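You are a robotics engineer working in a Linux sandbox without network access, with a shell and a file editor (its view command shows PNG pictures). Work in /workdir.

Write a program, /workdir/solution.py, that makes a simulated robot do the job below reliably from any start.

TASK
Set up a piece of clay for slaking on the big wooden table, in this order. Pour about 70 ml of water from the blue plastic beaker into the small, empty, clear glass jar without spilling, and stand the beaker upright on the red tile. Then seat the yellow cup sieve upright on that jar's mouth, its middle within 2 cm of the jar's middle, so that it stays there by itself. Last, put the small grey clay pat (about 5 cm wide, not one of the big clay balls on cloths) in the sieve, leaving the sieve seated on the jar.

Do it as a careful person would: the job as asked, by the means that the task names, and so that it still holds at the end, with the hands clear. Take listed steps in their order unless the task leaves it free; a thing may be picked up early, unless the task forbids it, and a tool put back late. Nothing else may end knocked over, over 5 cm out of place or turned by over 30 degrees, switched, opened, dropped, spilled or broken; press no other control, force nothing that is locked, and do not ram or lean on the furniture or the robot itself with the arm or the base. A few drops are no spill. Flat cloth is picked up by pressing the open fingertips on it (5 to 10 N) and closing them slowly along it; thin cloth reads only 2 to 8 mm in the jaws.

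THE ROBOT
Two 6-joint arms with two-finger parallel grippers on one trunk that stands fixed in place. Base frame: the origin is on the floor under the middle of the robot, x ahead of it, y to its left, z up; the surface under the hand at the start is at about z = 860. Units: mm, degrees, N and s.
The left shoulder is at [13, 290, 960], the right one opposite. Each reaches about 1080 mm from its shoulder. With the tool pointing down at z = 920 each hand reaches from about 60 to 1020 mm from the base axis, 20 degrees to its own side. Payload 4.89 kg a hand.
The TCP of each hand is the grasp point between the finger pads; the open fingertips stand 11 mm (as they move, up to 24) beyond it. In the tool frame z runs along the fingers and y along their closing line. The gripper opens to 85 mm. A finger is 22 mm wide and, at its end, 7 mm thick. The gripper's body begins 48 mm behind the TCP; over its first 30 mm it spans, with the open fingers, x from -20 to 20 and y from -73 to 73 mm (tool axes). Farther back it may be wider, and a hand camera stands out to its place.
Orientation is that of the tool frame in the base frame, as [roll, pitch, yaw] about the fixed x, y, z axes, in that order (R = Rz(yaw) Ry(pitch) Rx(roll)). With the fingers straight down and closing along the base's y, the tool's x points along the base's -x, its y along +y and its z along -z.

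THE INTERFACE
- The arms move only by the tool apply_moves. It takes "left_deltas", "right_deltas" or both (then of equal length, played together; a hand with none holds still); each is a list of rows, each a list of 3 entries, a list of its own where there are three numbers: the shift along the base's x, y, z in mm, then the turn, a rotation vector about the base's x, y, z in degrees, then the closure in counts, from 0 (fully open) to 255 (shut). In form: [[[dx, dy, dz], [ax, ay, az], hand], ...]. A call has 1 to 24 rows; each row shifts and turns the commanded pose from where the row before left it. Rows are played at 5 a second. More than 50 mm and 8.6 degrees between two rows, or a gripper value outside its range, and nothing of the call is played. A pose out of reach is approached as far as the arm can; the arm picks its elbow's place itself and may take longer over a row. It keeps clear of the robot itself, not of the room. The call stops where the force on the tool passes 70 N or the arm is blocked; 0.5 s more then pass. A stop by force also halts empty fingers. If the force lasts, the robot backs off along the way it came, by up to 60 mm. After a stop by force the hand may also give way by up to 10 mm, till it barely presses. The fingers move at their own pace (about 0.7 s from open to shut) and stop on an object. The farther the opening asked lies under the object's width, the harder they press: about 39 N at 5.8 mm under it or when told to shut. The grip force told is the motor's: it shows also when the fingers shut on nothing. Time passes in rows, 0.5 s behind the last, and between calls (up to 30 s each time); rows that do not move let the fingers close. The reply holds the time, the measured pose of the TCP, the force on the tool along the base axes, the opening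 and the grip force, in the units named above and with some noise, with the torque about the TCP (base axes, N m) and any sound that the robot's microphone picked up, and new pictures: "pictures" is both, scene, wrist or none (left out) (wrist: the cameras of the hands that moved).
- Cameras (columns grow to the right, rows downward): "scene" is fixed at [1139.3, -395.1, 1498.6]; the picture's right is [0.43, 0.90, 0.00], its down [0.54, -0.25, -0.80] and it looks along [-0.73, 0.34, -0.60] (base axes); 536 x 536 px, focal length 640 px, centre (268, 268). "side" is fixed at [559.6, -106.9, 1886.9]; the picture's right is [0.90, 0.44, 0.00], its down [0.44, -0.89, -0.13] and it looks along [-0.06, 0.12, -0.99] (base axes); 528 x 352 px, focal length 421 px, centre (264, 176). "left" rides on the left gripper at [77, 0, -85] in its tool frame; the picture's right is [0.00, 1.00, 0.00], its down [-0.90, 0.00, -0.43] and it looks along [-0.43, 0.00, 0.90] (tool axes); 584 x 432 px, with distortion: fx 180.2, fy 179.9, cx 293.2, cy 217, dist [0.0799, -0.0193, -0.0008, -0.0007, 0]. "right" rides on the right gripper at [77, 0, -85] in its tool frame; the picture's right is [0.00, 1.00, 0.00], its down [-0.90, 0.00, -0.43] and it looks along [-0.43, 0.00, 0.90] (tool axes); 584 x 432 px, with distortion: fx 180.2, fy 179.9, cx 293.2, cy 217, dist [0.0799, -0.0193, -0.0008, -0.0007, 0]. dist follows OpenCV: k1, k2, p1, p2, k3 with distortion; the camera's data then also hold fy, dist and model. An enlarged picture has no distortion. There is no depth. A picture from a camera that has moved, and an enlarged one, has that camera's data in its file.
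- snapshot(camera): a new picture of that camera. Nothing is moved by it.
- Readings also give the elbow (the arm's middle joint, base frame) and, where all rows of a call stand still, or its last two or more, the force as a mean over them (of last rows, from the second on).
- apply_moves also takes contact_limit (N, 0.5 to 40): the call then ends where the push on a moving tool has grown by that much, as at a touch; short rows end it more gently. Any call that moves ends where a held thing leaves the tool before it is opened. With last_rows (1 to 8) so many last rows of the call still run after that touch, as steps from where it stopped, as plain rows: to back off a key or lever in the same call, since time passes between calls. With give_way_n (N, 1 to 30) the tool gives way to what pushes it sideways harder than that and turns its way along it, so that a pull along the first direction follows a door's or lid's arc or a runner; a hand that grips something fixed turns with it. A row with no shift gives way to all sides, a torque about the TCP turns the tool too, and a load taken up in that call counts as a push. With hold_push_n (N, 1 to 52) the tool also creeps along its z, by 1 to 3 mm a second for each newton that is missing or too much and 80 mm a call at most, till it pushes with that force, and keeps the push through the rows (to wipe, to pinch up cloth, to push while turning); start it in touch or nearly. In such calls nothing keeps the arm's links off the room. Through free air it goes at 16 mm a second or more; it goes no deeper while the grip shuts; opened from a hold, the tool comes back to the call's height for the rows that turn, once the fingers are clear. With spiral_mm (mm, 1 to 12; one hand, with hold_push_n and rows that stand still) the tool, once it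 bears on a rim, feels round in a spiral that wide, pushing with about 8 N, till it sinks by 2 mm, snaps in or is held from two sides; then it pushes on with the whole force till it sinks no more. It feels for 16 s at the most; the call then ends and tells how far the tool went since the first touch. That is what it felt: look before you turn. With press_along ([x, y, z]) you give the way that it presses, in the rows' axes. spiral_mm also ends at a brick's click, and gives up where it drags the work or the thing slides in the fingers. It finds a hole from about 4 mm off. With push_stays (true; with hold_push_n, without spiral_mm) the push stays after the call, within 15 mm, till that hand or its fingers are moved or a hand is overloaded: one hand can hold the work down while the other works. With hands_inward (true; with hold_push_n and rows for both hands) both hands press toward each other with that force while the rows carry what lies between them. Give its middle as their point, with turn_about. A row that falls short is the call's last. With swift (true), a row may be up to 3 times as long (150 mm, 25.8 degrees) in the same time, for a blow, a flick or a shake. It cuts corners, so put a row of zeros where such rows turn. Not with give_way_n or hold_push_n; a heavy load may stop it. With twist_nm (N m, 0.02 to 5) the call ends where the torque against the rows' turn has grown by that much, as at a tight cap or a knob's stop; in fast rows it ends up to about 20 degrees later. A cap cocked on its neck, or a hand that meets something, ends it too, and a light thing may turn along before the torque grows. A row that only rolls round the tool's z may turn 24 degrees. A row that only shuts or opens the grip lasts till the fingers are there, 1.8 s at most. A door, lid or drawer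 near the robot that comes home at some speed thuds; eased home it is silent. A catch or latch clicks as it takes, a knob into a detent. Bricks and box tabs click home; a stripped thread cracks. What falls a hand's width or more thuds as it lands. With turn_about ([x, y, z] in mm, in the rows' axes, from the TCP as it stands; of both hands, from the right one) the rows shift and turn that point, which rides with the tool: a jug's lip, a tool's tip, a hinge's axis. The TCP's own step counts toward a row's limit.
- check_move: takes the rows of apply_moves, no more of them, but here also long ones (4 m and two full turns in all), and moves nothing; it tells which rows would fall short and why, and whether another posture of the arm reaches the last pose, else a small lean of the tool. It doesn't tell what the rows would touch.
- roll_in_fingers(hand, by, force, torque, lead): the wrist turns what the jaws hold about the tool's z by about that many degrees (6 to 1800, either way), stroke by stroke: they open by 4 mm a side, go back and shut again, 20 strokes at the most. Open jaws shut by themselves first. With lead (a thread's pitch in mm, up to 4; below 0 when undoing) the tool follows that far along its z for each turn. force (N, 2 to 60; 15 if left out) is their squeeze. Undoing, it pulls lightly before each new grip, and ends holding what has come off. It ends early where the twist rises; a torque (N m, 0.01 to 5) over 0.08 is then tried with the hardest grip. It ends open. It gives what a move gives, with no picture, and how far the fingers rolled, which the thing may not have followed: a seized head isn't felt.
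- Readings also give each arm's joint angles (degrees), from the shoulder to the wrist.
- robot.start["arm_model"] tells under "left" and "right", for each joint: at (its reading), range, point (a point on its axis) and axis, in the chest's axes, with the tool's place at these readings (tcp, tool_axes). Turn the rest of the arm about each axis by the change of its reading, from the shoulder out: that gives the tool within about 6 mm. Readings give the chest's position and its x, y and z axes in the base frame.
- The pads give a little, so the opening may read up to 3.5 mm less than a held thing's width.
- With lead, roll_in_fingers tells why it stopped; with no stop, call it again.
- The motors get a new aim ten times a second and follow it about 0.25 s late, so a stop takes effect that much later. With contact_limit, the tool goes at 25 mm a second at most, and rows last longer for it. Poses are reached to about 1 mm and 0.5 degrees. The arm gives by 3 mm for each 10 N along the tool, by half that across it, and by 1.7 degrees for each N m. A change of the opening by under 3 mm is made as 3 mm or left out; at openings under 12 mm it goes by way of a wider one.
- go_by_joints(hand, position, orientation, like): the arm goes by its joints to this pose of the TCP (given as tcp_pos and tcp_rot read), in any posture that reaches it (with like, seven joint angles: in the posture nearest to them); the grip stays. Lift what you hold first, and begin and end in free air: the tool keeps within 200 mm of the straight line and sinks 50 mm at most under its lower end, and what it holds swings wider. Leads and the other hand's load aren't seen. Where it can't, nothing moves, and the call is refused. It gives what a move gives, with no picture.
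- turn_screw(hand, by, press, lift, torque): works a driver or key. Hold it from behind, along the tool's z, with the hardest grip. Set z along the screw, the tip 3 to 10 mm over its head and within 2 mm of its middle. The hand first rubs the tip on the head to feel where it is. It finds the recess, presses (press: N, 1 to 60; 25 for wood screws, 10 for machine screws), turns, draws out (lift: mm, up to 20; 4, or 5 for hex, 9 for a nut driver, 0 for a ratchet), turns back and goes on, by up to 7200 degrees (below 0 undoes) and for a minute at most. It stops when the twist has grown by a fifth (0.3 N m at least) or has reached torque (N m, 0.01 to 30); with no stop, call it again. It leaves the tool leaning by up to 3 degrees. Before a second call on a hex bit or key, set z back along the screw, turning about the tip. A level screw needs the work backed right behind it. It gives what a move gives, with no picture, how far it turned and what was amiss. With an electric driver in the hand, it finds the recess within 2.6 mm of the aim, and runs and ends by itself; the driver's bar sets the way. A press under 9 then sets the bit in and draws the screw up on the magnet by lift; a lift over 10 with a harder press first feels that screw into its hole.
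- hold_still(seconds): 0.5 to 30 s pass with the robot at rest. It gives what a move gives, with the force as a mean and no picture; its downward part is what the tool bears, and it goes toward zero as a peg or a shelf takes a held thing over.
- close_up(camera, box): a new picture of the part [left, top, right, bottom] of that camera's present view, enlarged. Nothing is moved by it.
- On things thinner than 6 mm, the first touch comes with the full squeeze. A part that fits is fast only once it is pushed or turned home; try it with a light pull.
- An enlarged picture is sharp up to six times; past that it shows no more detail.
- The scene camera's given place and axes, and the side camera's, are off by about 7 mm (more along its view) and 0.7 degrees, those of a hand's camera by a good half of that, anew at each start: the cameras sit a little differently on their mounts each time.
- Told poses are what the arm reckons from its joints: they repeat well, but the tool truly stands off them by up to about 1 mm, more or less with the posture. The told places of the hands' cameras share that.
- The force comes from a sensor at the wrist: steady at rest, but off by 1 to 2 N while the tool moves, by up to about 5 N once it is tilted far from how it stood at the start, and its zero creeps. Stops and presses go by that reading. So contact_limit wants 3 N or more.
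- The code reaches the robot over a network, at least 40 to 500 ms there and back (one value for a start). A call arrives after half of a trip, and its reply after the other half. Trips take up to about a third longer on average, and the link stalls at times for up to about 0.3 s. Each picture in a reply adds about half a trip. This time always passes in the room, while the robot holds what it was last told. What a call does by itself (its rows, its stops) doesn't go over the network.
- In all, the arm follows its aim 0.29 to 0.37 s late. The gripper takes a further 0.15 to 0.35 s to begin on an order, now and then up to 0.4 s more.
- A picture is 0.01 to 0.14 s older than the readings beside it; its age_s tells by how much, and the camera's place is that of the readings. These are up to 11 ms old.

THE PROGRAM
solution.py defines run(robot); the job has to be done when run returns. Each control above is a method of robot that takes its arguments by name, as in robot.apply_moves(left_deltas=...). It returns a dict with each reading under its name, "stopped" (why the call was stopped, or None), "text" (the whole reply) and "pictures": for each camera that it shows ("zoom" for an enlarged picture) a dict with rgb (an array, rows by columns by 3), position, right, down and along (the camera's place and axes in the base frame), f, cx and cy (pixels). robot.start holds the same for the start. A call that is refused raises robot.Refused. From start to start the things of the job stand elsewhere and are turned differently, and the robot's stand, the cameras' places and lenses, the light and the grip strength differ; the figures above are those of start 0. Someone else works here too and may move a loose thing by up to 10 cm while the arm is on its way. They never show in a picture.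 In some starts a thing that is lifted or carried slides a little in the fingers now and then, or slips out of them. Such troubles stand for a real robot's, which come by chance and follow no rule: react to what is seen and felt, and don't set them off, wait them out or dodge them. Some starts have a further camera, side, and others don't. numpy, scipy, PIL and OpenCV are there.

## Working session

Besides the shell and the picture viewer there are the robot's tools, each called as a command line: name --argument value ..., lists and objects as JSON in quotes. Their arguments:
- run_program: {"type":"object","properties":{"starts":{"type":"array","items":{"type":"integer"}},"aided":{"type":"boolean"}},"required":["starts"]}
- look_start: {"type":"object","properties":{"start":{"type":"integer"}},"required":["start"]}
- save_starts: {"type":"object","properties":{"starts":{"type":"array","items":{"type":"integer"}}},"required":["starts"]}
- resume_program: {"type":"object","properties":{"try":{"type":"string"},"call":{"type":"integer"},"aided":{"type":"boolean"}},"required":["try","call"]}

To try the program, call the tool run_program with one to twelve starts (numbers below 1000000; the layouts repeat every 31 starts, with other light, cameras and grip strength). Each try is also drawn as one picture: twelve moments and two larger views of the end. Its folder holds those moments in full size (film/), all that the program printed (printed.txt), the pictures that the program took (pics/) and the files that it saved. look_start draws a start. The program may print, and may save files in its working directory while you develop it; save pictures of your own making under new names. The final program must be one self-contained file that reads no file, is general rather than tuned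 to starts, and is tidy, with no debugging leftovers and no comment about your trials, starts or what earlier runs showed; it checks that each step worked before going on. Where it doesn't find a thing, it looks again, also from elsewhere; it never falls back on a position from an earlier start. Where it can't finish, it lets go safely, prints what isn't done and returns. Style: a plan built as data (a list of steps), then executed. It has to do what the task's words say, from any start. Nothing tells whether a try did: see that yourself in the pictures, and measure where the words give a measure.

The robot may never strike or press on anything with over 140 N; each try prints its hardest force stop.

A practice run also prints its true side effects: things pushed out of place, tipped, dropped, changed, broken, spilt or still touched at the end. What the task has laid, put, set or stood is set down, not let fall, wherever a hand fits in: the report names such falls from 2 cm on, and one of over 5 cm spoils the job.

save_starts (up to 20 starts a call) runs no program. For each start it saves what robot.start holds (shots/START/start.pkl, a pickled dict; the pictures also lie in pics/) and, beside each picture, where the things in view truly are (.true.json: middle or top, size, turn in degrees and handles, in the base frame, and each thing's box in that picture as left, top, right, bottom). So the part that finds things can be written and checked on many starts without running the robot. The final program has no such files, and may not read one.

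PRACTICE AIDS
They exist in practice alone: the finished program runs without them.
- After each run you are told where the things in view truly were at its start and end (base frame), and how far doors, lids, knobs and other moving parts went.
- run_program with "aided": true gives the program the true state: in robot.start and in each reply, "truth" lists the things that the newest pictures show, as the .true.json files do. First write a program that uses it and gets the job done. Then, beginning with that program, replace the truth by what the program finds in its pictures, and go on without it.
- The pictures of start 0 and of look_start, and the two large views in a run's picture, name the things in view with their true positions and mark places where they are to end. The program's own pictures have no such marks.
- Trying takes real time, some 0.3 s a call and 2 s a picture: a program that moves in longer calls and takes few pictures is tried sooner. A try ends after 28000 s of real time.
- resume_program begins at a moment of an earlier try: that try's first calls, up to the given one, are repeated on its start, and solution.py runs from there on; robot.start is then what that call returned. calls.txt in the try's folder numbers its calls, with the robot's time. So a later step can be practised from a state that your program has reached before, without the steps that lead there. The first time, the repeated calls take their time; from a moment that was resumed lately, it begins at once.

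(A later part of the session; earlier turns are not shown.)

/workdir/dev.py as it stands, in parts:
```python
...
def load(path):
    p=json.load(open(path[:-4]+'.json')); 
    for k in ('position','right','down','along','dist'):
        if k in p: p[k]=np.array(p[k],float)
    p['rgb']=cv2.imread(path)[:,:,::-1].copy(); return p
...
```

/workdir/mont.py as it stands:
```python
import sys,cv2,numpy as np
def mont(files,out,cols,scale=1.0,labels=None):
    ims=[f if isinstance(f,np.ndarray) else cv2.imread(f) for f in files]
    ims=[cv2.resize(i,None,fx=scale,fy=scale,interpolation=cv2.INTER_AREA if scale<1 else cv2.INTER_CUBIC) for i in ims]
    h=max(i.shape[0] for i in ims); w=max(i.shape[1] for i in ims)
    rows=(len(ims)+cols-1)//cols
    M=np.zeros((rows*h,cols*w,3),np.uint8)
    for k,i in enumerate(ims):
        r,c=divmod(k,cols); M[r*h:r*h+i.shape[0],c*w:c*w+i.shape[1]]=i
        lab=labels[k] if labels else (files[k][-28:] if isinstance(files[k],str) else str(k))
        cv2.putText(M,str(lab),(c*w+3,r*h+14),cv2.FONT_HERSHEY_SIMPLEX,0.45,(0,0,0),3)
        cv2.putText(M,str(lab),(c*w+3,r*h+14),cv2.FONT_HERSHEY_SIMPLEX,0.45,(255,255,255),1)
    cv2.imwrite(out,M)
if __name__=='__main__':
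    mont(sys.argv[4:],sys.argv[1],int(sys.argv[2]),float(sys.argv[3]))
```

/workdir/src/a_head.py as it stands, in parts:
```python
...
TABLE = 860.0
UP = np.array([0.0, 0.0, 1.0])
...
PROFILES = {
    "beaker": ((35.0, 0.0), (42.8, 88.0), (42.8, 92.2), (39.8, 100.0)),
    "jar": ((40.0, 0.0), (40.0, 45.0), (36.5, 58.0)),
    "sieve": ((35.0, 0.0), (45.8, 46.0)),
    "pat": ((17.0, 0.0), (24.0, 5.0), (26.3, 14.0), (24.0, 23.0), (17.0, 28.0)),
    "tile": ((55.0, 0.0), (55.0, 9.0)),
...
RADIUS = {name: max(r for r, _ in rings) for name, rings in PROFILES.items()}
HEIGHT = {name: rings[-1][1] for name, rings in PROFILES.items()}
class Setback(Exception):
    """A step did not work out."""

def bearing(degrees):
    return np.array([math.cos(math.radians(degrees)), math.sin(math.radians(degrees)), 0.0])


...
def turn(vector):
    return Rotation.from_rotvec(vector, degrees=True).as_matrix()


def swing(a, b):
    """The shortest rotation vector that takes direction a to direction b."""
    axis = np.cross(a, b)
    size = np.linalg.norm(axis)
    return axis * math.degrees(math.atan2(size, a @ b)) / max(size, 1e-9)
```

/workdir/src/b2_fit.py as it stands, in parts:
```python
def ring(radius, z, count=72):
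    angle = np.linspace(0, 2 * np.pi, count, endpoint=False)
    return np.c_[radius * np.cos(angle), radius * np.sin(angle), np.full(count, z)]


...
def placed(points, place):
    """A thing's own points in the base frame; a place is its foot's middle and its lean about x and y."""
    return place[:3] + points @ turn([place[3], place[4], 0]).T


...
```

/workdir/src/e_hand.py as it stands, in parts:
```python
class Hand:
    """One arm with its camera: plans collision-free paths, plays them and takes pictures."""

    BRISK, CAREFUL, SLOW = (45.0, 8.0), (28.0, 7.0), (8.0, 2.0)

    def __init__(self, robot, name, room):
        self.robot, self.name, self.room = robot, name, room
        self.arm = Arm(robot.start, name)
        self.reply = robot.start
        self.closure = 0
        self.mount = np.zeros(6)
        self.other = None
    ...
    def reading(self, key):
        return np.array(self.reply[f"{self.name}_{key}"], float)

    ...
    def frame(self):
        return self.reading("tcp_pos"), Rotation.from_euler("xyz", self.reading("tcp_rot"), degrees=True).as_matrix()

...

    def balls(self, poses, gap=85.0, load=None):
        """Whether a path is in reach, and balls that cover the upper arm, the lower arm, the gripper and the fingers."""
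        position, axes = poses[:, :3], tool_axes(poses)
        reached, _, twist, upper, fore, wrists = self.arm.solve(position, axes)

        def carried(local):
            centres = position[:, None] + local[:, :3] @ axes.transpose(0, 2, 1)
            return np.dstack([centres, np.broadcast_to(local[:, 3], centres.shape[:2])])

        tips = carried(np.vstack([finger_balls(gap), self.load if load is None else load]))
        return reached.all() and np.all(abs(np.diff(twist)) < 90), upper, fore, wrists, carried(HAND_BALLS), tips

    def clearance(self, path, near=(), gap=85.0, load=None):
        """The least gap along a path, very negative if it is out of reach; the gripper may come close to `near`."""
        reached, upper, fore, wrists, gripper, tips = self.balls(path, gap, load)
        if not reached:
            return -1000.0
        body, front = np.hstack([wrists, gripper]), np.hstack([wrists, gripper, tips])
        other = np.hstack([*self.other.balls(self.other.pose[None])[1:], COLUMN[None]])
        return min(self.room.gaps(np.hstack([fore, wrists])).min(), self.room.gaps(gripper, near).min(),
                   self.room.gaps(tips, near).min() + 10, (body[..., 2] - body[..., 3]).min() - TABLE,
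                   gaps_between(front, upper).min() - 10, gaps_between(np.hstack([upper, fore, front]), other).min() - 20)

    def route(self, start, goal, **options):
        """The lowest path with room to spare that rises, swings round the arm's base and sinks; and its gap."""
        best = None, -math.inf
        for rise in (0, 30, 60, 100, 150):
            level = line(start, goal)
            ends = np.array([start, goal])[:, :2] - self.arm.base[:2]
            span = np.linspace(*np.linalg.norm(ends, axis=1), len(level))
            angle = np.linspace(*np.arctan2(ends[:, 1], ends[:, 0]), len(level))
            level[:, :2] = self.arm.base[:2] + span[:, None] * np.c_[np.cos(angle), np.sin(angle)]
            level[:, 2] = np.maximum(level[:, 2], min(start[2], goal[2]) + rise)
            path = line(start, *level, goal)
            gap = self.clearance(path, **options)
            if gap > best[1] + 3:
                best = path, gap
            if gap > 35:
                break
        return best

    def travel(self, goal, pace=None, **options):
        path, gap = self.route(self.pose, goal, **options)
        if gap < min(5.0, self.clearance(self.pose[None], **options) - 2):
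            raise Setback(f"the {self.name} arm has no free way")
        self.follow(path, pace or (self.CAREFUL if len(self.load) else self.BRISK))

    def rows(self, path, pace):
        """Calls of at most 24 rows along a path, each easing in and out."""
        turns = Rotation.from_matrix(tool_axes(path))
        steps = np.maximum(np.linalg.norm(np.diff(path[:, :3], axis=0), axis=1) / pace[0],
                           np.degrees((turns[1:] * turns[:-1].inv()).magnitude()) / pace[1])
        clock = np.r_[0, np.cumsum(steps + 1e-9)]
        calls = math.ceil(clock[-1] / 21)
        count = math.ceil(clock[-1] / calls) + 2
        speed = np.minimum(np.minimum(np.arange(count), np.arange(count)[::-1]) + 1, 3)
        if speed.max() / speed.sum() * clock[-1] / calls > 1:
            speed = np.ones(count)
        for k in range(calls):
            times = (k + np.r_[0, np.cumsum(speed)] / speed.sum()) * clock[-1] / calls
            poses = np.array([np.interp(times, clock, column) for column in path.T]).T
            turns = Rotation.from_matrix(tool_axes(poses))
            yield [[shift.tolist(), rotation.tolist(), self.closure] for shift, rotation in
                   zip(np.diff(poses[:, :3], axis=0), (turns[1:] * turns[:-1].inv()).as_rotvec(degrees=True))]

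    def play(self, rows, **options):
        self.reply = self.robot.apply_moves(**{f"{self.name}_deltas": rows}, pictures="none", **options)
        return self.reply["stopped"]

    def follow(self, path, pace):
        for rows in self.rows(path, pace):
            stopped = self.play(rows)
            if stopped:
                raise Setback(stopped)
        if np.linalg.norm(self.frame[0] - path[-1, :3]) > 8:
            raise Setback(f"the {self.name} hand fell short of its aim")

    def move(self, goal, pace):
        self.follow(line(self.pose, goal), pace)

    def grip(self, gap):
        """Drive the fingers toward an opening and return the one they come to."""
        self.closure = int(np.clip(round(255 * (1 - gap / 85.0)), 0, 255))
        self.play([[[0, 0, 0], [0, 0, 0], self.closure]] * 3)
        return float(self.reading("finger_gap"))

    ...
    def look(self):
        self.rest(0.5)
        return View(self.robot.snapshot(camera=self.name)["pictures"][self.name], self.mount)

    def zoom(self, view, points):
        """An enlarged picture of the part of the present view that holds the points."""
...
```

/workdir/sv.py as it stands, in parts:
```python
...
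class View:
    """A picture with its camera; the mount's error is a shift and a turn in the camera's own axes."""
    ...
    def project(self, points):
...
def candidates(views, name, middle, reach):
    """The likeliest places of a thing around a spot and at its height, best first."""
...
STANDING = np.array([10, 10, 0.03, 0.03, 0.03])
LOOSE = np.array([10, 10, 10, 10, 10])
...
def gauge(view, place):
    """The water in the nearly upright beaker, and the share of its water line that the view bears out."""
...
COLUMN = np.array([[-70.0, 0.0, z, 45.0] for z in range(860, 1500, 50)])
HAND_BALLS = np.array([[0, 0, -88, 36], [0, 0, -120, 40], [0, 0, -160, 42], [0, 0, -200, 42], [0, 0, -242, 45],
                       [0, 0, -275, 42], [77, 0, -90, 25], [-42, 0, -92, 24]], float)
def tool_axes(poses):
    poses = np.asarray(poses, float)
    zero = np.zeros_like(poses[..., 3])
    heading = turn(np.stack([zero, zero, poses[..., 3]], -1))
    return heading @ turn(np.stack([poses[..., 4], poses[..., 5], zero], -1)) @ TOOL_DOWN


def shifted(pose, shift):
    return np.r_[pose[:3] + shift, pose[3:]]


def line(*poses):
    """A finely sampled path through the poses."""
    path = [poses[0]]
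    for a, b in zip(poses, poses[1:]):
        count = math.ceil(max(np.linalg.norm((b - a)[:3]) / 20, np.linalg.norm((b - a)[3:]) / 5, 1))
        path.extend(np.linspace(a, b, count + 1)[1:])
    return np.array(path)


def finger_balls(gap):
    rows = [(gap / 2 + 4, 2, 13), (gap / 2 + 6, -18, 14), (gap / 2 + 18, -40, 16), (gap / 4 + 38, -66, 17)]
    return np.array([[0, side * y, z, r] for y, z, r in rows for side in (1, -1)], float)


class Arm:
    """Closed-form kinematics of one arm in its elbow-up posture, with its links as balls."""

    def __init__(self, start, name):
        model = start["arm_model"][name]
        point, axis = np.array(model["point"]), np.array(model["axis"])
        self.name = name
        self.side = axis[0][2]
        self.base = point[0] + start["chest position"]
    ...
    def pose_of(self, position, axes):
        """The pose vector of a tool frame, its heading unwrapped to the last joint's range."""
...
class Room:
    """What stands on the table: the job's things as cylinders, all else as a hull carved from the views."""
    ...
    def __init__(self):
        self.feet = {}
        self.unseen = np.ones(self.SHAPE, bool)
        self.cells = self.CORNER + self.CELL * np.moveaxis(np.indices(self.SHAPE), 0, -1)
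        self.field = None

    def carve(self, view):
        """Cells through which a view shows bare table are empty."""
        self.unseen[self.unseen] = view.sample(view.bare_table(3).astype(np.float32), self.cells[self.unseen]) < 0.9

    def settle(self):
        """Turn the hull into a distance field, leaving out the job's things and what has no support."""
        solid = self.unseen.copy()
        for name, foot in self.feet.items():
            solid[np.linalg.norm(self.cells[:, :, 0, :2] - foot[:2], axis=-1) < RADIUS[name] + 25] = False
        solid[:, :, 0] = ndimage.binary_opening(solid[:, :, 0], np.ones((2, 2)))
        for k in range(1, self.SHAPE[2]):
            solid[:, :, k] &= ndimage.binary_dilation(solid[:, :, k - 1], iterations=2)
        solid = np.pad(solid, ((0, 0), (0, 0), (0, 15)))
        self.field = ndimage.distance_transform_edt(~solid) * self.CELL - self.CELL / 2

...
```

```bash
cd /workdir && python3 - <<'E'
p='/workdir/src/e_hand.py'; s=open(p).read()
s=s.replace("def balls(self, poses, gap=85.0, load=None):","def balls(self, poses):")
s=s.replace("np.vstack([finger_balls(gap), self.load if load is None else load])","np.vstack([FINGER_BALLS, self.load])")
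s=s.replace("def clearance(self, path, near=(), gap=85.0, load=None):","def clearance(self, path, near=()):")
s=s.replace("self.balls(path, gap, load)","self.balls(path)")
s=s.replace("def route(self, start, goal, **options):","def route(self, start, goal, near=()):").replace("self.clearance(path, **options)","self.clearance(path, near)")
a=s.index("    def travel("); b=s.index("    def rows(")
s=s[:a]+'''    def way_to(self, goal, near=()):
        """A safe path from the present pose, or None."""
        path, gap = self.route(self.pose, goal, near)
        return path if gap > min(5.0, self.clearance(self.pose[None], near) - 2) else None

    def travel(self, goal, near=()):
        path = self.way_to(goal, near)
        if path is None:
            raise NoWay(f"the {self.name} arm has no free way")
        self.follow(path, self.CAREFUL if len(self.load) else self.BRISK)

    def choose(self, options, near=()):
        """Of (cost, path, label) options, the roomiest and handiest whose start the hand can get to."""
        heading = self.pose[3]
        rated = [(self.clearance(path, near), cost + abs(path[0, 3] - heading) / 40, path, label)
                 for cost, path, label in options]
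        for gap, _, path, label in sorted(rated, key=lambda option: option[1] - min(option[0], 35))[:20]:
            if gap > 3 and self.way_to(path[0], near) is not None:
                return path, label
        raise NoWay(f"the {self.name} arm has no room for the move")

'''+s[b:]
s=s.replace('''    def grip(self, gap):''','''    def feel(self, goal, pace, force):
        """Go straight toward a pose until something pushes back; returns the way that is left."""
        for rows in self.rows(line(self.pose, goal), pace):
            if self.play(rows, contact_limit=force):
                break
        return np.linalg.norm(self.frame[0] - goal[:3])

    def grip(self, gap):''')
s=s.replace("BRISK, CAREFUL, SLOW = (45.0, 8.0), (28.0, 7.0), (8.0, 2.0)","BRISK, CAREFUL, SLOW, CREEP = (45.0, 8.0), (28.0, 7.0), (8.0, 2.0), (1.0, 1.0)")
open(p,'w').write(s)
p='/workdir/src/c_arm.py'; s=open(p).read()
a=s.index("def finger_balls"); b=s.index("class Arm")
s=s[:a]+s[b:]
s=s.replace("HAND_BALLS = ","FINGER_BALLS = np.array([[0, side * y, z, r] for side in (1, -1)\n                         for y, z, r in ((46, 2, 13), (48, -18, 14), (60, -40, 16), (59, -66, 17))], float)\nHAND_BALLS = ")
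s=s.replace('''def line(*poses):''','''def backed(pose, distance):
    """The pose drawn back along the fingers."""
    return shifted(pose, -distance * tool_axes(pose)[:, 2])


def line(*poses):''')
open(p,'w').write(s)
p='/workdir/src/a_head.py'; s=open(p).read()
s=s.replace('''def bearing(''','''class NoWay(Setback):
    """The working arm cannot get there."""


def bearing(''')
open(p,'w').write(s)
p='/workdir/src/d_room.py'; s=open(p).read()
s=s.replace('''        solid = self.unseen.copy()
        for name, foot in self.feet.items():
            solid[np.linalg.norm(self.cells[:, :, 0, :2] - foot[:2], axis=-1) < RADIUS[name] + 25] = False
''','''        for name, place in self.places.items():
            self.unseen[np.linalg.norm(self.cells[:, :, 0, :2] - place[:2], axis=-1) < RADIUS[name] + 25] = False
        solid = self.unseen.copy()
''').replace("self.feet = {}","self.places = {}").replace("for name, foot in self.feet.items():","for name, foot in self.places.items():")
open(p,'w').write(s)
E
cat > src/f_job.py <<'E'


# -------------------------------------------------------------------------------------------- the job

# Poses of the right hand as (x, y, z, heading, pitch); the left hand uses their mirror images.
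PARKING = (468, -610, 1230, 160, 0)
SWEEP = ((470, -470, 1230, 180, 0), (380, -30, 1200, 180, 0), (600, -130, 1180, 270, 0),
         (700, -100, 1150, 180, 15), (600, 20, 1150, 90, 0))
HEADINGS = range(0, 360, 15)

# ways: (cost, the point of the thing aimed at, how far the TCP stays behind it, roll, pitch)
# opening: on the way in; widths: what the jaws read on the thing; release: how far they open to let go
# leans: by how much the thing may be tipped when it is put down
Grip = namedtuple("Grip", "ways opening widths release leans")
GRIPS = {
    "beaker": Grip([(0, (-8, 0, 64), 0, 0, -50)], 85, (66, 82), 20, (0,)),
    "sieve": Grip([(0, (0, side * 44.5, 48), 0, -side * 13.2, 0) for side in (1, -1)], 36, (0, 9), 26, (0,)),
    "pat": Grip([(abs(abs(pitch) - 10) / 3, (0, 0, 14), 15, 0, pitch) for pitch in (10, -10, 22, -22)],
                80, (42, 60), 5, (0, 12, -12)),
}
# The height of a thing's foot over the foot of what bears it.
SEATS = {"tile": 9.0, "jar": 58.0, "sieve": 4.0}
LEAST_SHARE = 0.55


class Job:
    def __init__(self, robot):
        self.room = Room()
        self.places = self.room.places
        self.hand, self.idle = Hand(robot, "right", self.room), Hand(robot, "left", self.room)
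        self.hand.other, self.idle.other = self.idle, self.hand
        for hand in (self.hand, self.idle):
            self.room.carve(View(robot.start["pictures"][hand.name], hand.mount))
        self.room.settle()
        self.held = None
        self.hold = None
        self.full = None
        self.poured = 0.0

    # Looking

    def sweep(self):
        """Park the idle arm, look over the whole table and calibrate the working hand's camera on its grain."""
        def go(hand, x, y, z, heading, pitch):
            hand.travel(hand.arm.pose([x, y * hand.arm.side, z], heading * hand.arm.side, 0, pitch))

        go(self.idle, *PARKING)
        views = []
        for station in SWEEP:
            go(self.hand, *station)
            views.append(self.hand.look())
        self.hand.mount, matches = mount_error(views)
        if matches < 100:
            raise Setback("the table's grain does not show")
        for view in views:
            self.room.carve(view)
        self.room.settle()
        return views

    def survey(self):
        views = self.sweep()
        for name in PROFILES:
            self.search(name, views)
        self.room.settle()

    def search(self, name, views):
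        for guess in candidates(views, name, np.array([560, 0, TABLE]), 460):
            if self.inspect(name, guess):
                return
        raise Setback(f"the {name} is not to be seen")

    def inspect(self, name, guess):
        """Look for a thing near a guess from close by, from a second side if need be."""
        middle = guess[:3] + HEIGHT[name] * UP
        leans = [self.hand.pose[4:]] if self.held else [(0, 0), (0, 15), (0, 30)]
        options = [(abs(lean[1]) / 3 + cost, self.hand.arm.pose_of(middle - axes @ aim, axes)[None], heading)
                   for lean in leans for heading in HEADINGS for axes in [tool_axes([0, 0, 0, heading, *lean])]
                   for cost, aim in ((0, (35, 0, 220)), (8, (35, 80, 180)), (8, (35, -80, 180)))]
        for _ in range(2):
            path, used = self.hand.choose(options)
            self.hand.travel(path[0])
            if self.spot(name, guess):
                return True
            options = [option for option in options if bearing(option[2]) @ bearing(used) < 0.6]
        return False

    def spot(self, name, guess):
        """Whether the camera shows the thing near a guess from where it is; if so, its place is noted."""
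        view = self.hand.look()
        for place in candidates([view], name, guess[:3], 140):
            place, share = measure(self.close_up(view, name, place), name, place, STANDING)
            if share > LEAST_SHARE:
                self.places[name] = place
                return True
        return False

    def close_up(self, view, name, place):
        margin = 25 if name == "tile" else 14
        return self.hand.zoom(view, placed(np.vstack([ring(r + margin, z) for r, z in PROFILES[name]]), place))

    def find(self, name):
        if not self.inspect(name, self.places[name]):
            self.search(name, self.sweep())

    # Holding

    def note_hold(self, place):
        """Remember how the held thing sits in the tool."""
        position, axes = self.hand.frame
        self.hold = axes.T @ (place[:3] - position), axes.T @ turn([*place[3:5], 0])[:, 2]
        rings = PROFILES[self.held]
        shell = np.vstack([ring(np.interp(z, *np.transpose(rings)[::-1]) - 4, z, 12) for z in np.linspace(6, rings[-1][1] - 6, 4)])
        self.hand.load = np.c_[(placed(shell, place) - position) @ axes, np.full(len(shell), 8.0)]

    def check_hold(self):
        """Make sure that the thing is still held and measure how it sits; returns the view and its place."""
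        position, axes = self.hand.frame
        place = np.r_[position + axes @ self.hold[0], swing(UP, axes @ self.hold[1])[:2]]
        view = self.close_up(self.hand.look(), self.held, place)
        low, high = GRIPS[self.held].widths
        if not low <= self.hand.reading("finger_gap") <= high:
            raise Setback(f"the {self.held} is not in the fingers")
        if self.held != "pat":
            place, share = measure(view, self.held, place, LOOSE)
            if share < 0.45:
                raise Setback(f"the {self.held} is not seen in the fingers")
            self.note_hold(place)
        return view, place

    def upright_axes(self, heading, tip=0.0):
        """Tool axes at a heading that stand the held thing upright, or tipped about the closing line."""
        position, axes = self.hand.frame
        pose = self.hand.arm.pose_of(position, turn(swing(axes @ self.hold[1], UP)) @ axes)
        return tool_axes([0, 0, 0, heading, pose[4], pose[5] + tip])

    def take(self, name):
        """Pick a thing up, looking at it anew on the way in."""
        if self.held == name:
            return
        hand, grip = self.hand, GRIPS[name]

        def grasp(heading, way):
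            _, point, behind, roll, pitch = way
            aim = self.places[name][:3] + turn(heading * UP) @ point
            return backed(hand.arm.pose(aim, heading, roll, pitch), behind)

        def approach(heading, way):
            pose = grasp(heading, way)
            return line(backed(pose, 100), pose, shifted(pose, 50 * UP))

        def close_in():
            path, choice = hand.choose([(way[0], approach(heading, way), (heading, way))
                                        for way in grip.ways for heading in HEADINGS], [name])
            hand.travel(path[0])
            for distance in (45, 0):
                expected = self.places[name]
                if not self.spot(name, expected):
                    self.back_off()
                    self.find(name)
                    return False
                if np.linalg.norm(self.places[name] - expected) > 12:
                    return False
                hand.move(backed(grasp(*choice), max(distance, 35)), hand.SLOW)
            if hand.feel(grasp(*choice), hand.SLOW, 10) > 4:
                raise Setback(f"the fingers met something on the way to the {name}")
            return True

        hand.grip(grip.opening)
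        if not any(close_in() for _ in range(5)):
            raise Setback(f"the {name} does not stay where it was seen")
        hand.grip(0)
        self.held = name
        self.origin = self.places.pop(name)
        self.note_hold(self.origin)
        hand.move(shifted(hand.pose, 40 * UP), hand.SLOW)
        self.check_hold()

    def back_off(self):
        """Draw the empty hand back along its fingers, as far as it reaches."""
        for distance in (100, 70, 40):
            path = line(self.hand.pose, backed(self.hand.pose, distance))
            if self.hand.balls(path)[0]:
                self.hand.follow(path, (15.0, 4.0))
                return

    def put(self, name, base):
        """Set a thing down on another, which is looked at anew on the way."""
        self.take(name)
        hand = self.hand
        near = [base, "jar"]

        def seated(heading, tip):
            axes = self.upright_axes(heading, tip)
            foot = self.places[base][:3] + SEATS[base] * UP
            return hand.arm.pose_of(foot - axes @ self.hold[0], axes)

        def descent(heading, tip):
            pose = seated(heading, tip)
            return line(shifted(pose, 60 * UP), pose, backed(pose, 70))

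        self.find(base)
        path, choice = hand.choose([(abs(tip) / 2, descent(heading, tip), (heading, tip))
                                    for tip in GRIPS[name].leans for heading in HEADINGS], near)
        hand.travel(path[0], near)
        self.check_hold()
        goal = seated(*choice)
        if name == "pat":
            hand.move(shifted(goal, 45 * UP), hand.SLOW)
            hand.feel(shifted(goal, 9 * UP), (3.0, 1.0), 3)
        else:
            hand.move(shifted(goal, 20 * UP), hand.SLOW)
            self.check_hold()
            goal = seated(*choice)
            hand.move(shifted(goal, 6 * UP), (4.0, 1.0))
            hand.feel(shifted(goal, -6 * UP), hand.CREEP, 3)
        hand.grip(hand.reading("finger_gap") + GRIPS[name].release)
        self.places[name] = np.r_[self.places[base][:3] + SEATS[base] * UP, 0, 0]
        self.held, hand.load = None, np.zeros((0, 4))
        self.back_off()
E
cat > src/x_dev.py <<'E'


import pickle, time
NAMES={'beaker':'empty casting beaker','jar':'slip jar','tile':'glazed tile','sieve':'cup sieve','pat':'clay pat'}
TRUTH={}; LOG=[]; CLOCK=[0]
def note_truth(reply):
    CLOCK[0]=reply.get('clock',CLOCK[0])
    for t in reply.get('truth',[]) or []:
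        for k,n in NAMES.items():
            if t['name']==n:
                new=np.r_[t['centre'][:2],t['foot_top_z'][0],t.get('tilt',0)]
                TRUTH[k]=new
class Spy:
    def __init__(s,r): s._r=r; s.start=r.start; s.Refused=r.Refused; note_truth(r.start); s.n=0
    def __getattr__(s,k):
        f=getattr(s._r,k)
        def g(**kw):
            r=f(**kw); s.n+=1; note_truth(r)
            if r.get('stopped'): print(f'   [{s.n}] stopped:',r['stopped'])
            return r
        return g
_measure=measure
def measure(view,name,guess,spread):
    p,sh=_measure(view,name,guess,spread)
    T=TRUTH.get(name)
    print(f'   [{SPY.n} t{CLOCK[0]:.0f}] {name} {"loose" if spread is LOOSE else "stand"} share {sh:.2f} at {p.round(1)} guess-off {(guess-p)[:3].round(0)}', '' if T is None else f'ERR {(p[:3]-T[:3]).round(1)} tilt {T[3]}')
    LOG.append((SPY.n,name,guess,spread,T))
    return p,sh
_me=mount_error
def mount_error(views):
    m,n=_me(views); print('   mount',m.round(2),n); return m,n
_feel=Hand.feel
def feel(s,goal,pace,force):
    left=_feel(s,goal,pace,force); print('   feel left',round(left,1),'force',s.reading('ft_force'),'pose',s.pose.round(1)); return left
Hand.feel=feel
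_grip=Hand.grip
def grip(s,gap):
    g=_grip(s,gap); print('   grip',round(float(gap),1),'->',g,s.reading('grasp_force'),s.reading('ft_force')); return g
Hand.grip=grip
def scene_zoom(X,rad,cam='scene'):
    v=View(SPY.start['pictures'][cam],np.zeros(6)); u=v.project(np.array([X],float))[0]; r=v.focal[0]*rad/np.linalg.norm(X-v.position)
    H,W=v.rgb.shape[:2]
    try: SPY.close_up(camera=cam,box=[int(max(0,u[0]-r)),int(max(0,u[1]-r)),int(min(W,u[0]+r)),int(min(H,u[1]+r))])
    except Exception as e: print(e)
E
cat > src/x_main1.py <<'E'
def run(robot):
    global SPY
    np.set_printoptions(suppress=True,linewidth=200)
    SPY=Spy(robot); t0=time.time()
    job=Job(SPY)
    try:
        job.survey(); print('surveyed',time.time()-t0)
        job.take('beaker'); v,p=job.check_hold(); print('VOLUME',gauge(v,p))
        job.put('beaker','tile'); print('check',job.inspect('beaker',job.places['beaker']))
        job.put('sieve','jar'); print('check',job.inspect('sieve',job.places['sieve']))
        job.put('pat','sieve'); print('check',job.inspect('sieve',job.places['sieve']))
    except Setback as e: print('SETBACK',repr(e))
    finally:
        pickle.dump((LOG,job.hand.mount),open('log.pkl','wb')); print(time.time()-t0)
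E
cat > build.sh <<'E'
cd /workdir; cat src/a_head.py src/b_view.py src/b2_fit.py src/b3_find.py src/c_arm.py src/d_room.py src/e_hand.py src/f_job.py > sv.py
cat sv.py "$@" > solution.py; python3 -m py_compile solution.py
E
sh build.sh src/x_dev.py src/x_main1.py; python3 -c "
from sv import *
import pickle
st=pickle.load(open('shots/1/start.pkl','rb')); print(vars(Arm(st,'left')))"
```

```text
{'name': 'left', 'side': np.float64(-1.0), 'base': array([ 60.1, 419.9, 960. ]), 'ranges': array([[ -91.,  108.],
       [  12.,  156.],
       [ -60.,  267.],
       [-169.,  169.]]), 'upper': np.float64(425.0150559057809), 'fore': np.float64(391.98936210055496), 'offset': np.float64(-134.00751), 'link': np.float64(100.00539), 'tool': np.float64(242.00005979991997)}
```

run_program --starts '[0]' --aided true

```text
start 0: the program ran to its end; ended at 247 s after 147 calls; force stops 0; side effects: clay pat is still touched; cup sieve is still touched; picture: runs/007_start0/film.png
truly, at the start (base frame, mm): empty casting beaker middle [579.0, -122.0, 910.0], turned 37.0 degrees; slip jar middle [806.0, -115.0, 889.0], turned 180.0 degrees; glazed tile middle [301.0, -156.0, 864.0], turned 97.0 degrees; cup sieve middle [450.0, 100.0, 883.0], turned 180.0 degrees; clay pat middle [689.0, -61.0, 874.0], turned 157.0 degrees; clay ball middle [561.0, -514.0, 958.0]; calico cloth middle [569.0, -510.0, 921.0], its own corners [[753.0, -459.0, 911.0], [518.0, -331.0, 915.0], [406.0, -552.0, 882.0], [622.0, -666.0, 876.0]], 100% lying open; window side turntable plate middle [578.0, -494.0, 911.0], turned to 0.0 degrees (shut 0.0, open 360.0); window side turntable middle [578.0, -494.0, 879.0], turned 180.0 degrees
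truly, at the end (base frame, mm): empty casting beaker middle [303.0, -156.0, 919.0], turned 83.0 degrees; slip jar middle [806.0, -115.0, 889.0], turned 180.0 degrees; glazed tile middle [301.0, -156.0, 864.0], turned 97.0 degrees; cup sieve middle [729.0, -149.0, 1116.0], turned -113.0 degrees; clay pat middle [728.0, -148.0, 1132.0], turned -141.0 degrees; bisque bowl middle [350.0, 650.0, 891.0], turned 160.0 degrees; paint palette middle [370.0, 500.0, 867.0], turned -156.0 degrees; paint brush middle [370.0, 760.0, 864.0], turned -171.0 degrees; underglaze pen middle [370.0, 785.0, 864.0], turned 179.0 degrees; clay ball middle [561.0, -514.0, 958.0]; window side turntable plate middle [578.0, -494.0, 911.0], turned to 0.0 degrees (shut 0.0, open 360.0)
truly, parts that move: window side turntable plate turns from 0 (shut) to 360 (open) degrees: 0 at the start, 0 to 0 on the way, 0 at the end
.5 -0.4]
   [80 t136] sieve stand share 0.97 at [447.7  98.7 860.   -0.    0. ] guess-off [3. 2. 0.] ERR [-2.3 -1.3 -0. ] tilt 0.0
   [84 t141] sieve stand share 0.89 at [448.1  99.3 858.7  -0.    0. ] guess-off [8. 3. 1.] ERR [-1.9 -0.7 -1.3] tilt 0.0
   feel left 0.2 force [ 0.2 -0.9  1.3] pose [436.5  56.2 906.6 165.1 -13.4   0.1]
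   grip 0.0 -> 2.7 33.5 [ 0.1 -1.3  1.2]
   [91 t153] sieve loose share 0.73 at [443.2  97.6 899.8   1.5  -1. ] guess-off [ 5.  1. -1.] ERR [-1.8 -0.4  0.8] tilt 2.0
   [95 t161] jar stand share 1.00 at [ 804.1 -116.   860.    -0.     0. ] guess-off [0. 1. 0.] ERR [-1.9 -1.  -0. ] tilt 0.0
   [99 t166] sieve loose share 0.73 at [ 804.5 -116.4  978.4   -0.6    0. ] guess-off [-0.  0. -0.] ERR [-1.5 -0.4 -0.6] tilt 1.0
   [103 t171] sieve loose share 0.52 at [ 800.6 -119.   941.6   -0.1    0.9] guess-off [ 3.  3. -4.] ERR [-5.4 -4.   3.6] tilt 1.0
   [105] stopped: stopped in row 7 (right hand): the force on the tool changed by as much as was asked; the commanded pose now lies on the row's line, as far along as the tool got
   feel left 9.0 force [ 0.3 -0.5  1.2] pose [ 800.6 -153.2  964.9  164.9  -12.4    0.4]
   grip 28.7 -> 28.8 0.1 [ 0.2 -0.9  0.8]
   [111 t187] sieve stand share 1.00 at [ 808.3 -111.4  918.     0.    -0. ] guess-off [-0.  1.  0.] ERR [-0.7  0.6 -0. ] tilt 0.0
check True
   grip 80.0 -> 80.4 0.1 [ 0.1 -0.5 -0.1]
   [116 t195] pat stand share 0.89 at [688.4 -60.4 860.   -0.   -0. ] guess-off [-0. -0. -0.] ERR [-0.6  0.6  0. ] tilt 0.0
   [120 t200] pat stand share 0.90 at [688.4 -60.1 860.   -0.    0. ] guess-off [ 0. -0. -0.] ERR [-0.6  0.9  0. ] tilt 0.0
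   feel left 0.5 force [ 1.  -0.5  0. ] pose [686.4 -61.4 888.4  30.1   0.4 -10.3]
   grip 0.0 -> 52.5 38.5 [ 1.5 -0.7 -0.1]
   [131 t219] sieve stand share 1.00 at [ 808.3 -111.5  918.    -0.     0. ] guess-off [0. 0. 0.] ERR [-0.7  0.5 -0. ] tilt 0.0
   [137] stopped: stopped in row 13 (right hand): the force on the tool changed by as much as was asked; the commanded pose now lies on the row's line, as far along as the tool got
   feel left 8.9 force [ 0.8 -0.1  0. ] pose [ 806.9 -112.8  968.6   30.2    0.2  -10.7]
   grip 56.7 -> 54.8 0.0 [ 1.   0.  -0.9]
   [143 t239] sieve stand share 0.02 at [682.1 -83.1 918.    0.    0. ] guess-off [-10.   2.   0.] ERR [ -92.9   46.9 -205. ] tilt 11.0
   [144 t239] sieve stand share 0.15 at [ 728.2 -217.7  918.     0.    -0. ] guess-off [ 8. 12. -0.] ERR [ -46.8  -87.7 -205. ] tilt 11.0
check False
515.2765696048737
```

```bash
cd /workdir && cat runs/007_start0/printed.txt; ls runs/007_start0/pics | grep png | tr '\n' ' '
```

```text
   mount [-0.27 -2.96 -3.74 -0.11 -0.04  0.1 ] 1215
   [20 t39] beaker stand share 1.00 at [ 577.9 -121.5  860.     0.    -0. ] guess-off [0. 2. 0.] ERR [-1.1  0.5 -0. ] tilt 0.0
   [24 t46] jar stand share 0.98 at [ 804.4 -114.9  860.     0.     0. ] guess-off [-0.  1.  0.] ERR [-1.6  0.1 -0. ] tilt 0.0
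   [28 t54] sieve stand share 1.00 at [449.  100.3 860.    0.    0. ] guess-off [-1.  2.  0.] ERR [-1.   0.3 -0. ] tilt 0.0
   [32 t61] pat stand share 0.84 at [688.  -60.8 860.   -0.    0. ] guess-off [-0. -1. -0.] ERR [-1.   0.2  0. ] tilt 0.0
   [36 t68] tile stand share 1.00 at [ 299.5 -155.4  860.     0.     0. ] guess-off [-4.  3.  0.] ERR [-1.5  0.6  0. ] tilt 0.0
surveyed 127.46572422981262
   grip 85.0 -> 85.3 0.0 [ 1.4 -0.6 -0.7]
   [41 t75] beaker stand share 0.82 at [ 577.3 -121.8  860.    -0.     0. ] guess-off [-11.  18.  -0.] ERR [-1.7  0.2 -0. ] tilt 0.0
   [45 t80] beaker stand share 0.86 at [ 577.7 -121.9  860.     0.     0. ] guess-off [-8. 18. -0.] ERR [-1.3  0.1  0. ] tilt 0.0
   feel left 0.4 force [-2.1 -2.1  3.4] pose [ 581.8 -129.2  924.2  119.8   -0.1  -49.7]
   grip 0.0 -> 76.4 38.7 [-1.2 -2.2  3. ]
   [52 t92] beaker loose share 1.00 at [ 577.7 -125.1  900.1   -2.7   -0.9] guess-off [-0.  3. -0.] ERR [-0.3 -3.1  0.1] tilt 0.0
   [55 t94] beaker loose share 1.00 at [ 577.7 -125.2  900.1   -2.8   -0.9] guess-off [ 0.  0. -0.] ERR [-0.3 -3.2  0.1] tilt 0.0
VOLUME (np.float64(109.68401657935937), np.float64(1.0))
   [59 t100] tile stand share 1.00 at [ 301.3 -156.6  860.     0.     0. ] guess-off [-6.  1.  0.] ERR [ 0.3 -0.6  0. ] tilt 0.0
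   [63 t105] beaker loose share 0.90 at [ 314.9 -160.8  929.8   -2.3   -9. ] guess-off [-14.   4.  -1.] ERR [13.9 -4.8  3.8] tilt 3.0
   [67 t110] beaker loose share 1.00 at [ 282.5 -152.3  891.8    2.7   12.9] guess-off [19. -4. -3.] ERR [-13.5   1.7  10.8] tilt 12.0
   [69] stopped: stopped in row 8 (right hand): the force on the tool changed by as much as was asked; the commanded pose now lies on the row's line, as far along as the tool got
   feel left 7.8 force [-1.8 -1.7  1.8] pose [ 309.6 -158.3  934.6  164.7   -1.6  -49. ]
   grip 96.0 -> 85.3 0.0 [-1.8 -1.9  1.9]
   [75 t128] beaker stand share 1.00 at [ 301.6 -155.9  869.     0.     0. ] guess-off [-2.  1.  0.] ERR [-1.4  0.1 -0. ] tilt 0.0
check True
   grip 36.0 -> 36.3 0.1 [ 0.7 -0.5 -0.4]
   [80 t136] sieve stand share 0.97 at [447.7  98.7 860.   -0.    0. ] guess-off [3. 2. 0.] ERR [-2.3 -1.3 -0. ] tilt 0.0
   [84 t141] sieve stand share 0.89 at [448.1  99.3 858.7  -0.    0. ] guess-off [8. 3. 1.] ERR [-1.9 -0.7 -1.3] tilt 0.0
   feel left 0.2 force [ 0.2 -0.9  1.3] pose [436.5  56.2 906.6 165.1 -13.4   0.1]
   grip 0.0 -> 2.7 33.5 [ 0.1 -1.3  1.2]
   [91 t153] sieve loose share 0.73 at [443.2  97.6 899.8   1.5  -1. ] guess-off [ 5.  1. -1.] ERR [-1.8 -0.4  0.8] tilt 2.0
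   [95 t161] jar stand share 1.00 at [ 804.1 -116.   860.    -0.     0. ] guess-off [0. 1. 0.] ERR [-1.9 -1.  -0. ] tilt 0.0
   [99 t166] sieve loose share 0.73 at [ 804.5 -116.4  978.4   -0.6    0. ] guess-off [-0.  0. -0.] ERR [-1.5 -0.4 -0.6] tilt 1.0
   [103 t171] sieve loose share 0.52 at [ 800.6 -119.   941.6   -0.1    0.9] guess-off [ 3.  3. -4.] ERR [-5.4 -4.   3.6] tilt 1.0
   [105] stopped: stopped in row 7 (right hand): the force on the tool changed by as much as was asked; the commanded pose now lies on the row's line, as far along as the tool got
   feel left 9.0 force [ 0.3 -0.5  1.2] pose [ 800.6 -153.2  964.9  164.9  -12.4    0.4]
   grip 28.7 -> 28.8 0.1 [ 0.2 -0.9  0.8]
   [111 t187] sieve stand share 1.00 at [ 808.3 -111.4  918.     0.    -0. ] guess-off [-0.  1.  0.] ERR [-0.7  0.6 -0. ] tilt 0.0
check True
   grip 80.0 -> 80.4 0.1 [ 0.1 -0.5 -0.1]
   [116 t195] pat stand share 0.89 at [688.4 -60.4 860.   -0.   -0. ] guess-off [-0. -0. -0.] ERR [-0.6  0.6  0. ] tilt 0.0
   [120 t200] pat stand share 0.90 at [688.4 -60.1 860.   -0.    0. ] guess-off [ 0. -0. -0.] ERR [-0.6  0.9  0. ] tilt 0.0
   feel left 0.5 force [ 1.  -0.5  0. ] pose [686.4 -61.4 888.4  30.1   0.4 -10.3]
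   grip 0.0 -> 52.5 38.5 [ 1.5 -0.7 -0.1]
   [131 t219] sieve stand share 1.00 at [ 808.3 -111.5  918.    -0.     0. ] guess-off [0. 0. 0.] ERR [-0.7  0.5 -0. ] tilt 0.0
   [137] stopped: stopped in row 13 (right hand): the force on the tool changed by as much as was asked; the commanded pose now lies on the row's line, as far along as the tool got
   feel left 8.9 force [ 0.8 -0.1  0. ] pose [ 806.9 -112.8  968.6   30.2    0.2  -10.7]
   grip 56.7 -> 54.8 0.0 [ 1.   0.  -0.9]
   [143 t239] sieve stand share 0.02 at [682.1 -83.1 918.    0.    0. ] guess-off [-10.   2.   0.] ERR [ -92.9   46.9 -205. ] tilt 11.0
   [144 t239] sieve stand share 0.15 at [ 728.2 -217.7  918.     0.    -0. ] guess-off [ 8. 12. -0.] ERR [ -46.8  -87.7 -205. ] tilt 11.0
check False
515.2765696048737
000_left.png 000_right.png 000_scene.png 000_side.png 005_right.png 009_right.png 013_right.png 017_right.png 021_right.png 025_right.png 026_zoom.png 030_right.png 031_zoom.png 035_right.png 036_zoom.png 040_right.png 041_zoom.png 045_right.png 046_zoom.png 051_right.png 052_zoom.png 056_right.png 057_zoom.png 065_right.png 066_zoom.png 068_right.png 069_zoom.png 073_right.png 074_zoom.png 078_right.png 079_zoom.png 083_right.png 084_zoom.png 093_right.png 094_zoom.png 099_right.png 100_zoom.png 103_right.png 105_zoom.png 112_right.png 113_zoom.png 117_right.png 118_zoom.png 121_right.png 122_zoom.png 126_right.png 127_zoom.png 135_right.png 136_zoom.png 141_right.png 142_zoom.png 146_right.png 147_zoom.png 154_right.png 155_zoom.png 158_right.png 159_zoom.png 163_right.png 164_zoom.png 172_right.png 173_zoom.png 174_zoom.png 177_right.png 
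```

View /workdir/runs/007_start0/film.png

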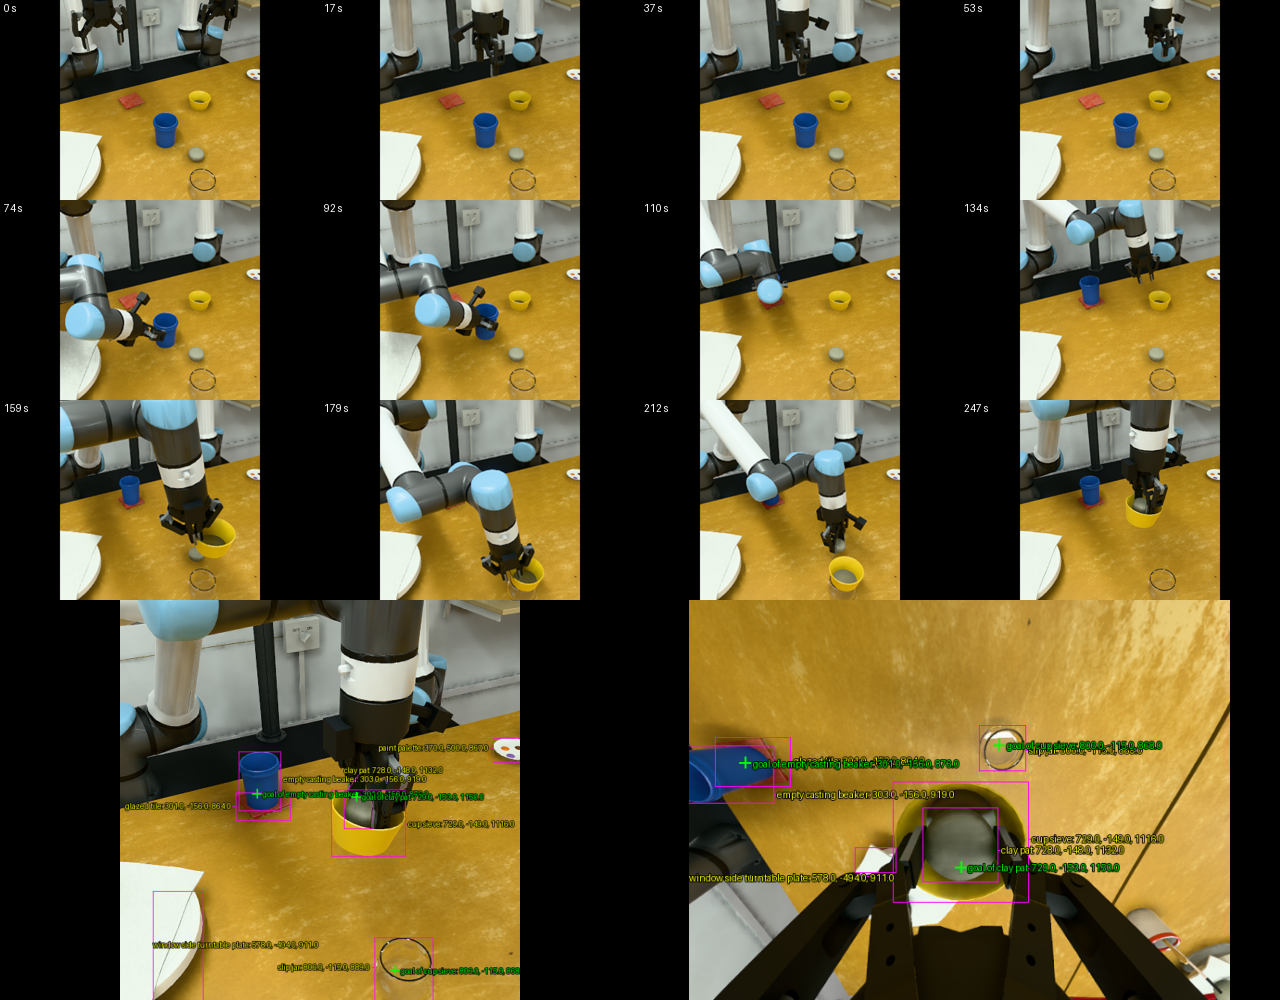

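```bash
cd /workdir && P=runs/007_start0/pics && python3 mont.py v/a.png 3 1 $P/066_zoom.png $P/079_zoom.png $P/084_zoom.png $P/113_zoom.png $P/122_zoom.png $P/127_zoom.png $P/126_right.png $P/163_right.png $P/164_zoom.png; cat runs/007_start0/calls.txt | tail -45
```

```text
103 171.7 s close_up
104 174.3 s apply_moves
105 176.6 s apply_moves
106 178.7 s apply_moves
107 181.5 s apply_moves
108 186.0 s apply_moves
109 187.3 s hold_still
110 187.7 s snapshot
111 188.3 s close_up
112 190.9 s apply_moves
113 193.9 s apply_moves
114 195.2 s hold_still
115 195.6 s snapshot
116 196.1 s close_up
117 199.1 s apply_moves
118 200.4 s hold_still
119 200.8 s snapshot
120 201.3 s close_up
121 203.4 s apply_moves
122 206.0 s apply_moves
123 209.1 s apply_moves
124 211.7 s apply_moves
125 213.0 s hold_still
126 213.4 s snapshot
127 213.9 s close_up
128 217.6 s apply_moves
129 219.0 s hold_still
130 219.3 s snapshot
131 219.9 s close_up
132 223.3 s apply_moves
133 224.7 s hold_still
134 225.0 s snapshot
135 225.6 s close_up
136 227.6 s apply_moves
137 231.1 s apply_moves
138 232.9 s apply_moves
139 235.7 s apply_moves
140 238.0 s apply_moves
141 239.4 s hold_still
142 239.8 s snapshot
143 240.5 s close_up
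144 241.0 s close_up
145 244.5 s apply_moves
146 245.8 s hold_still
147 246.2 s snapshot
```

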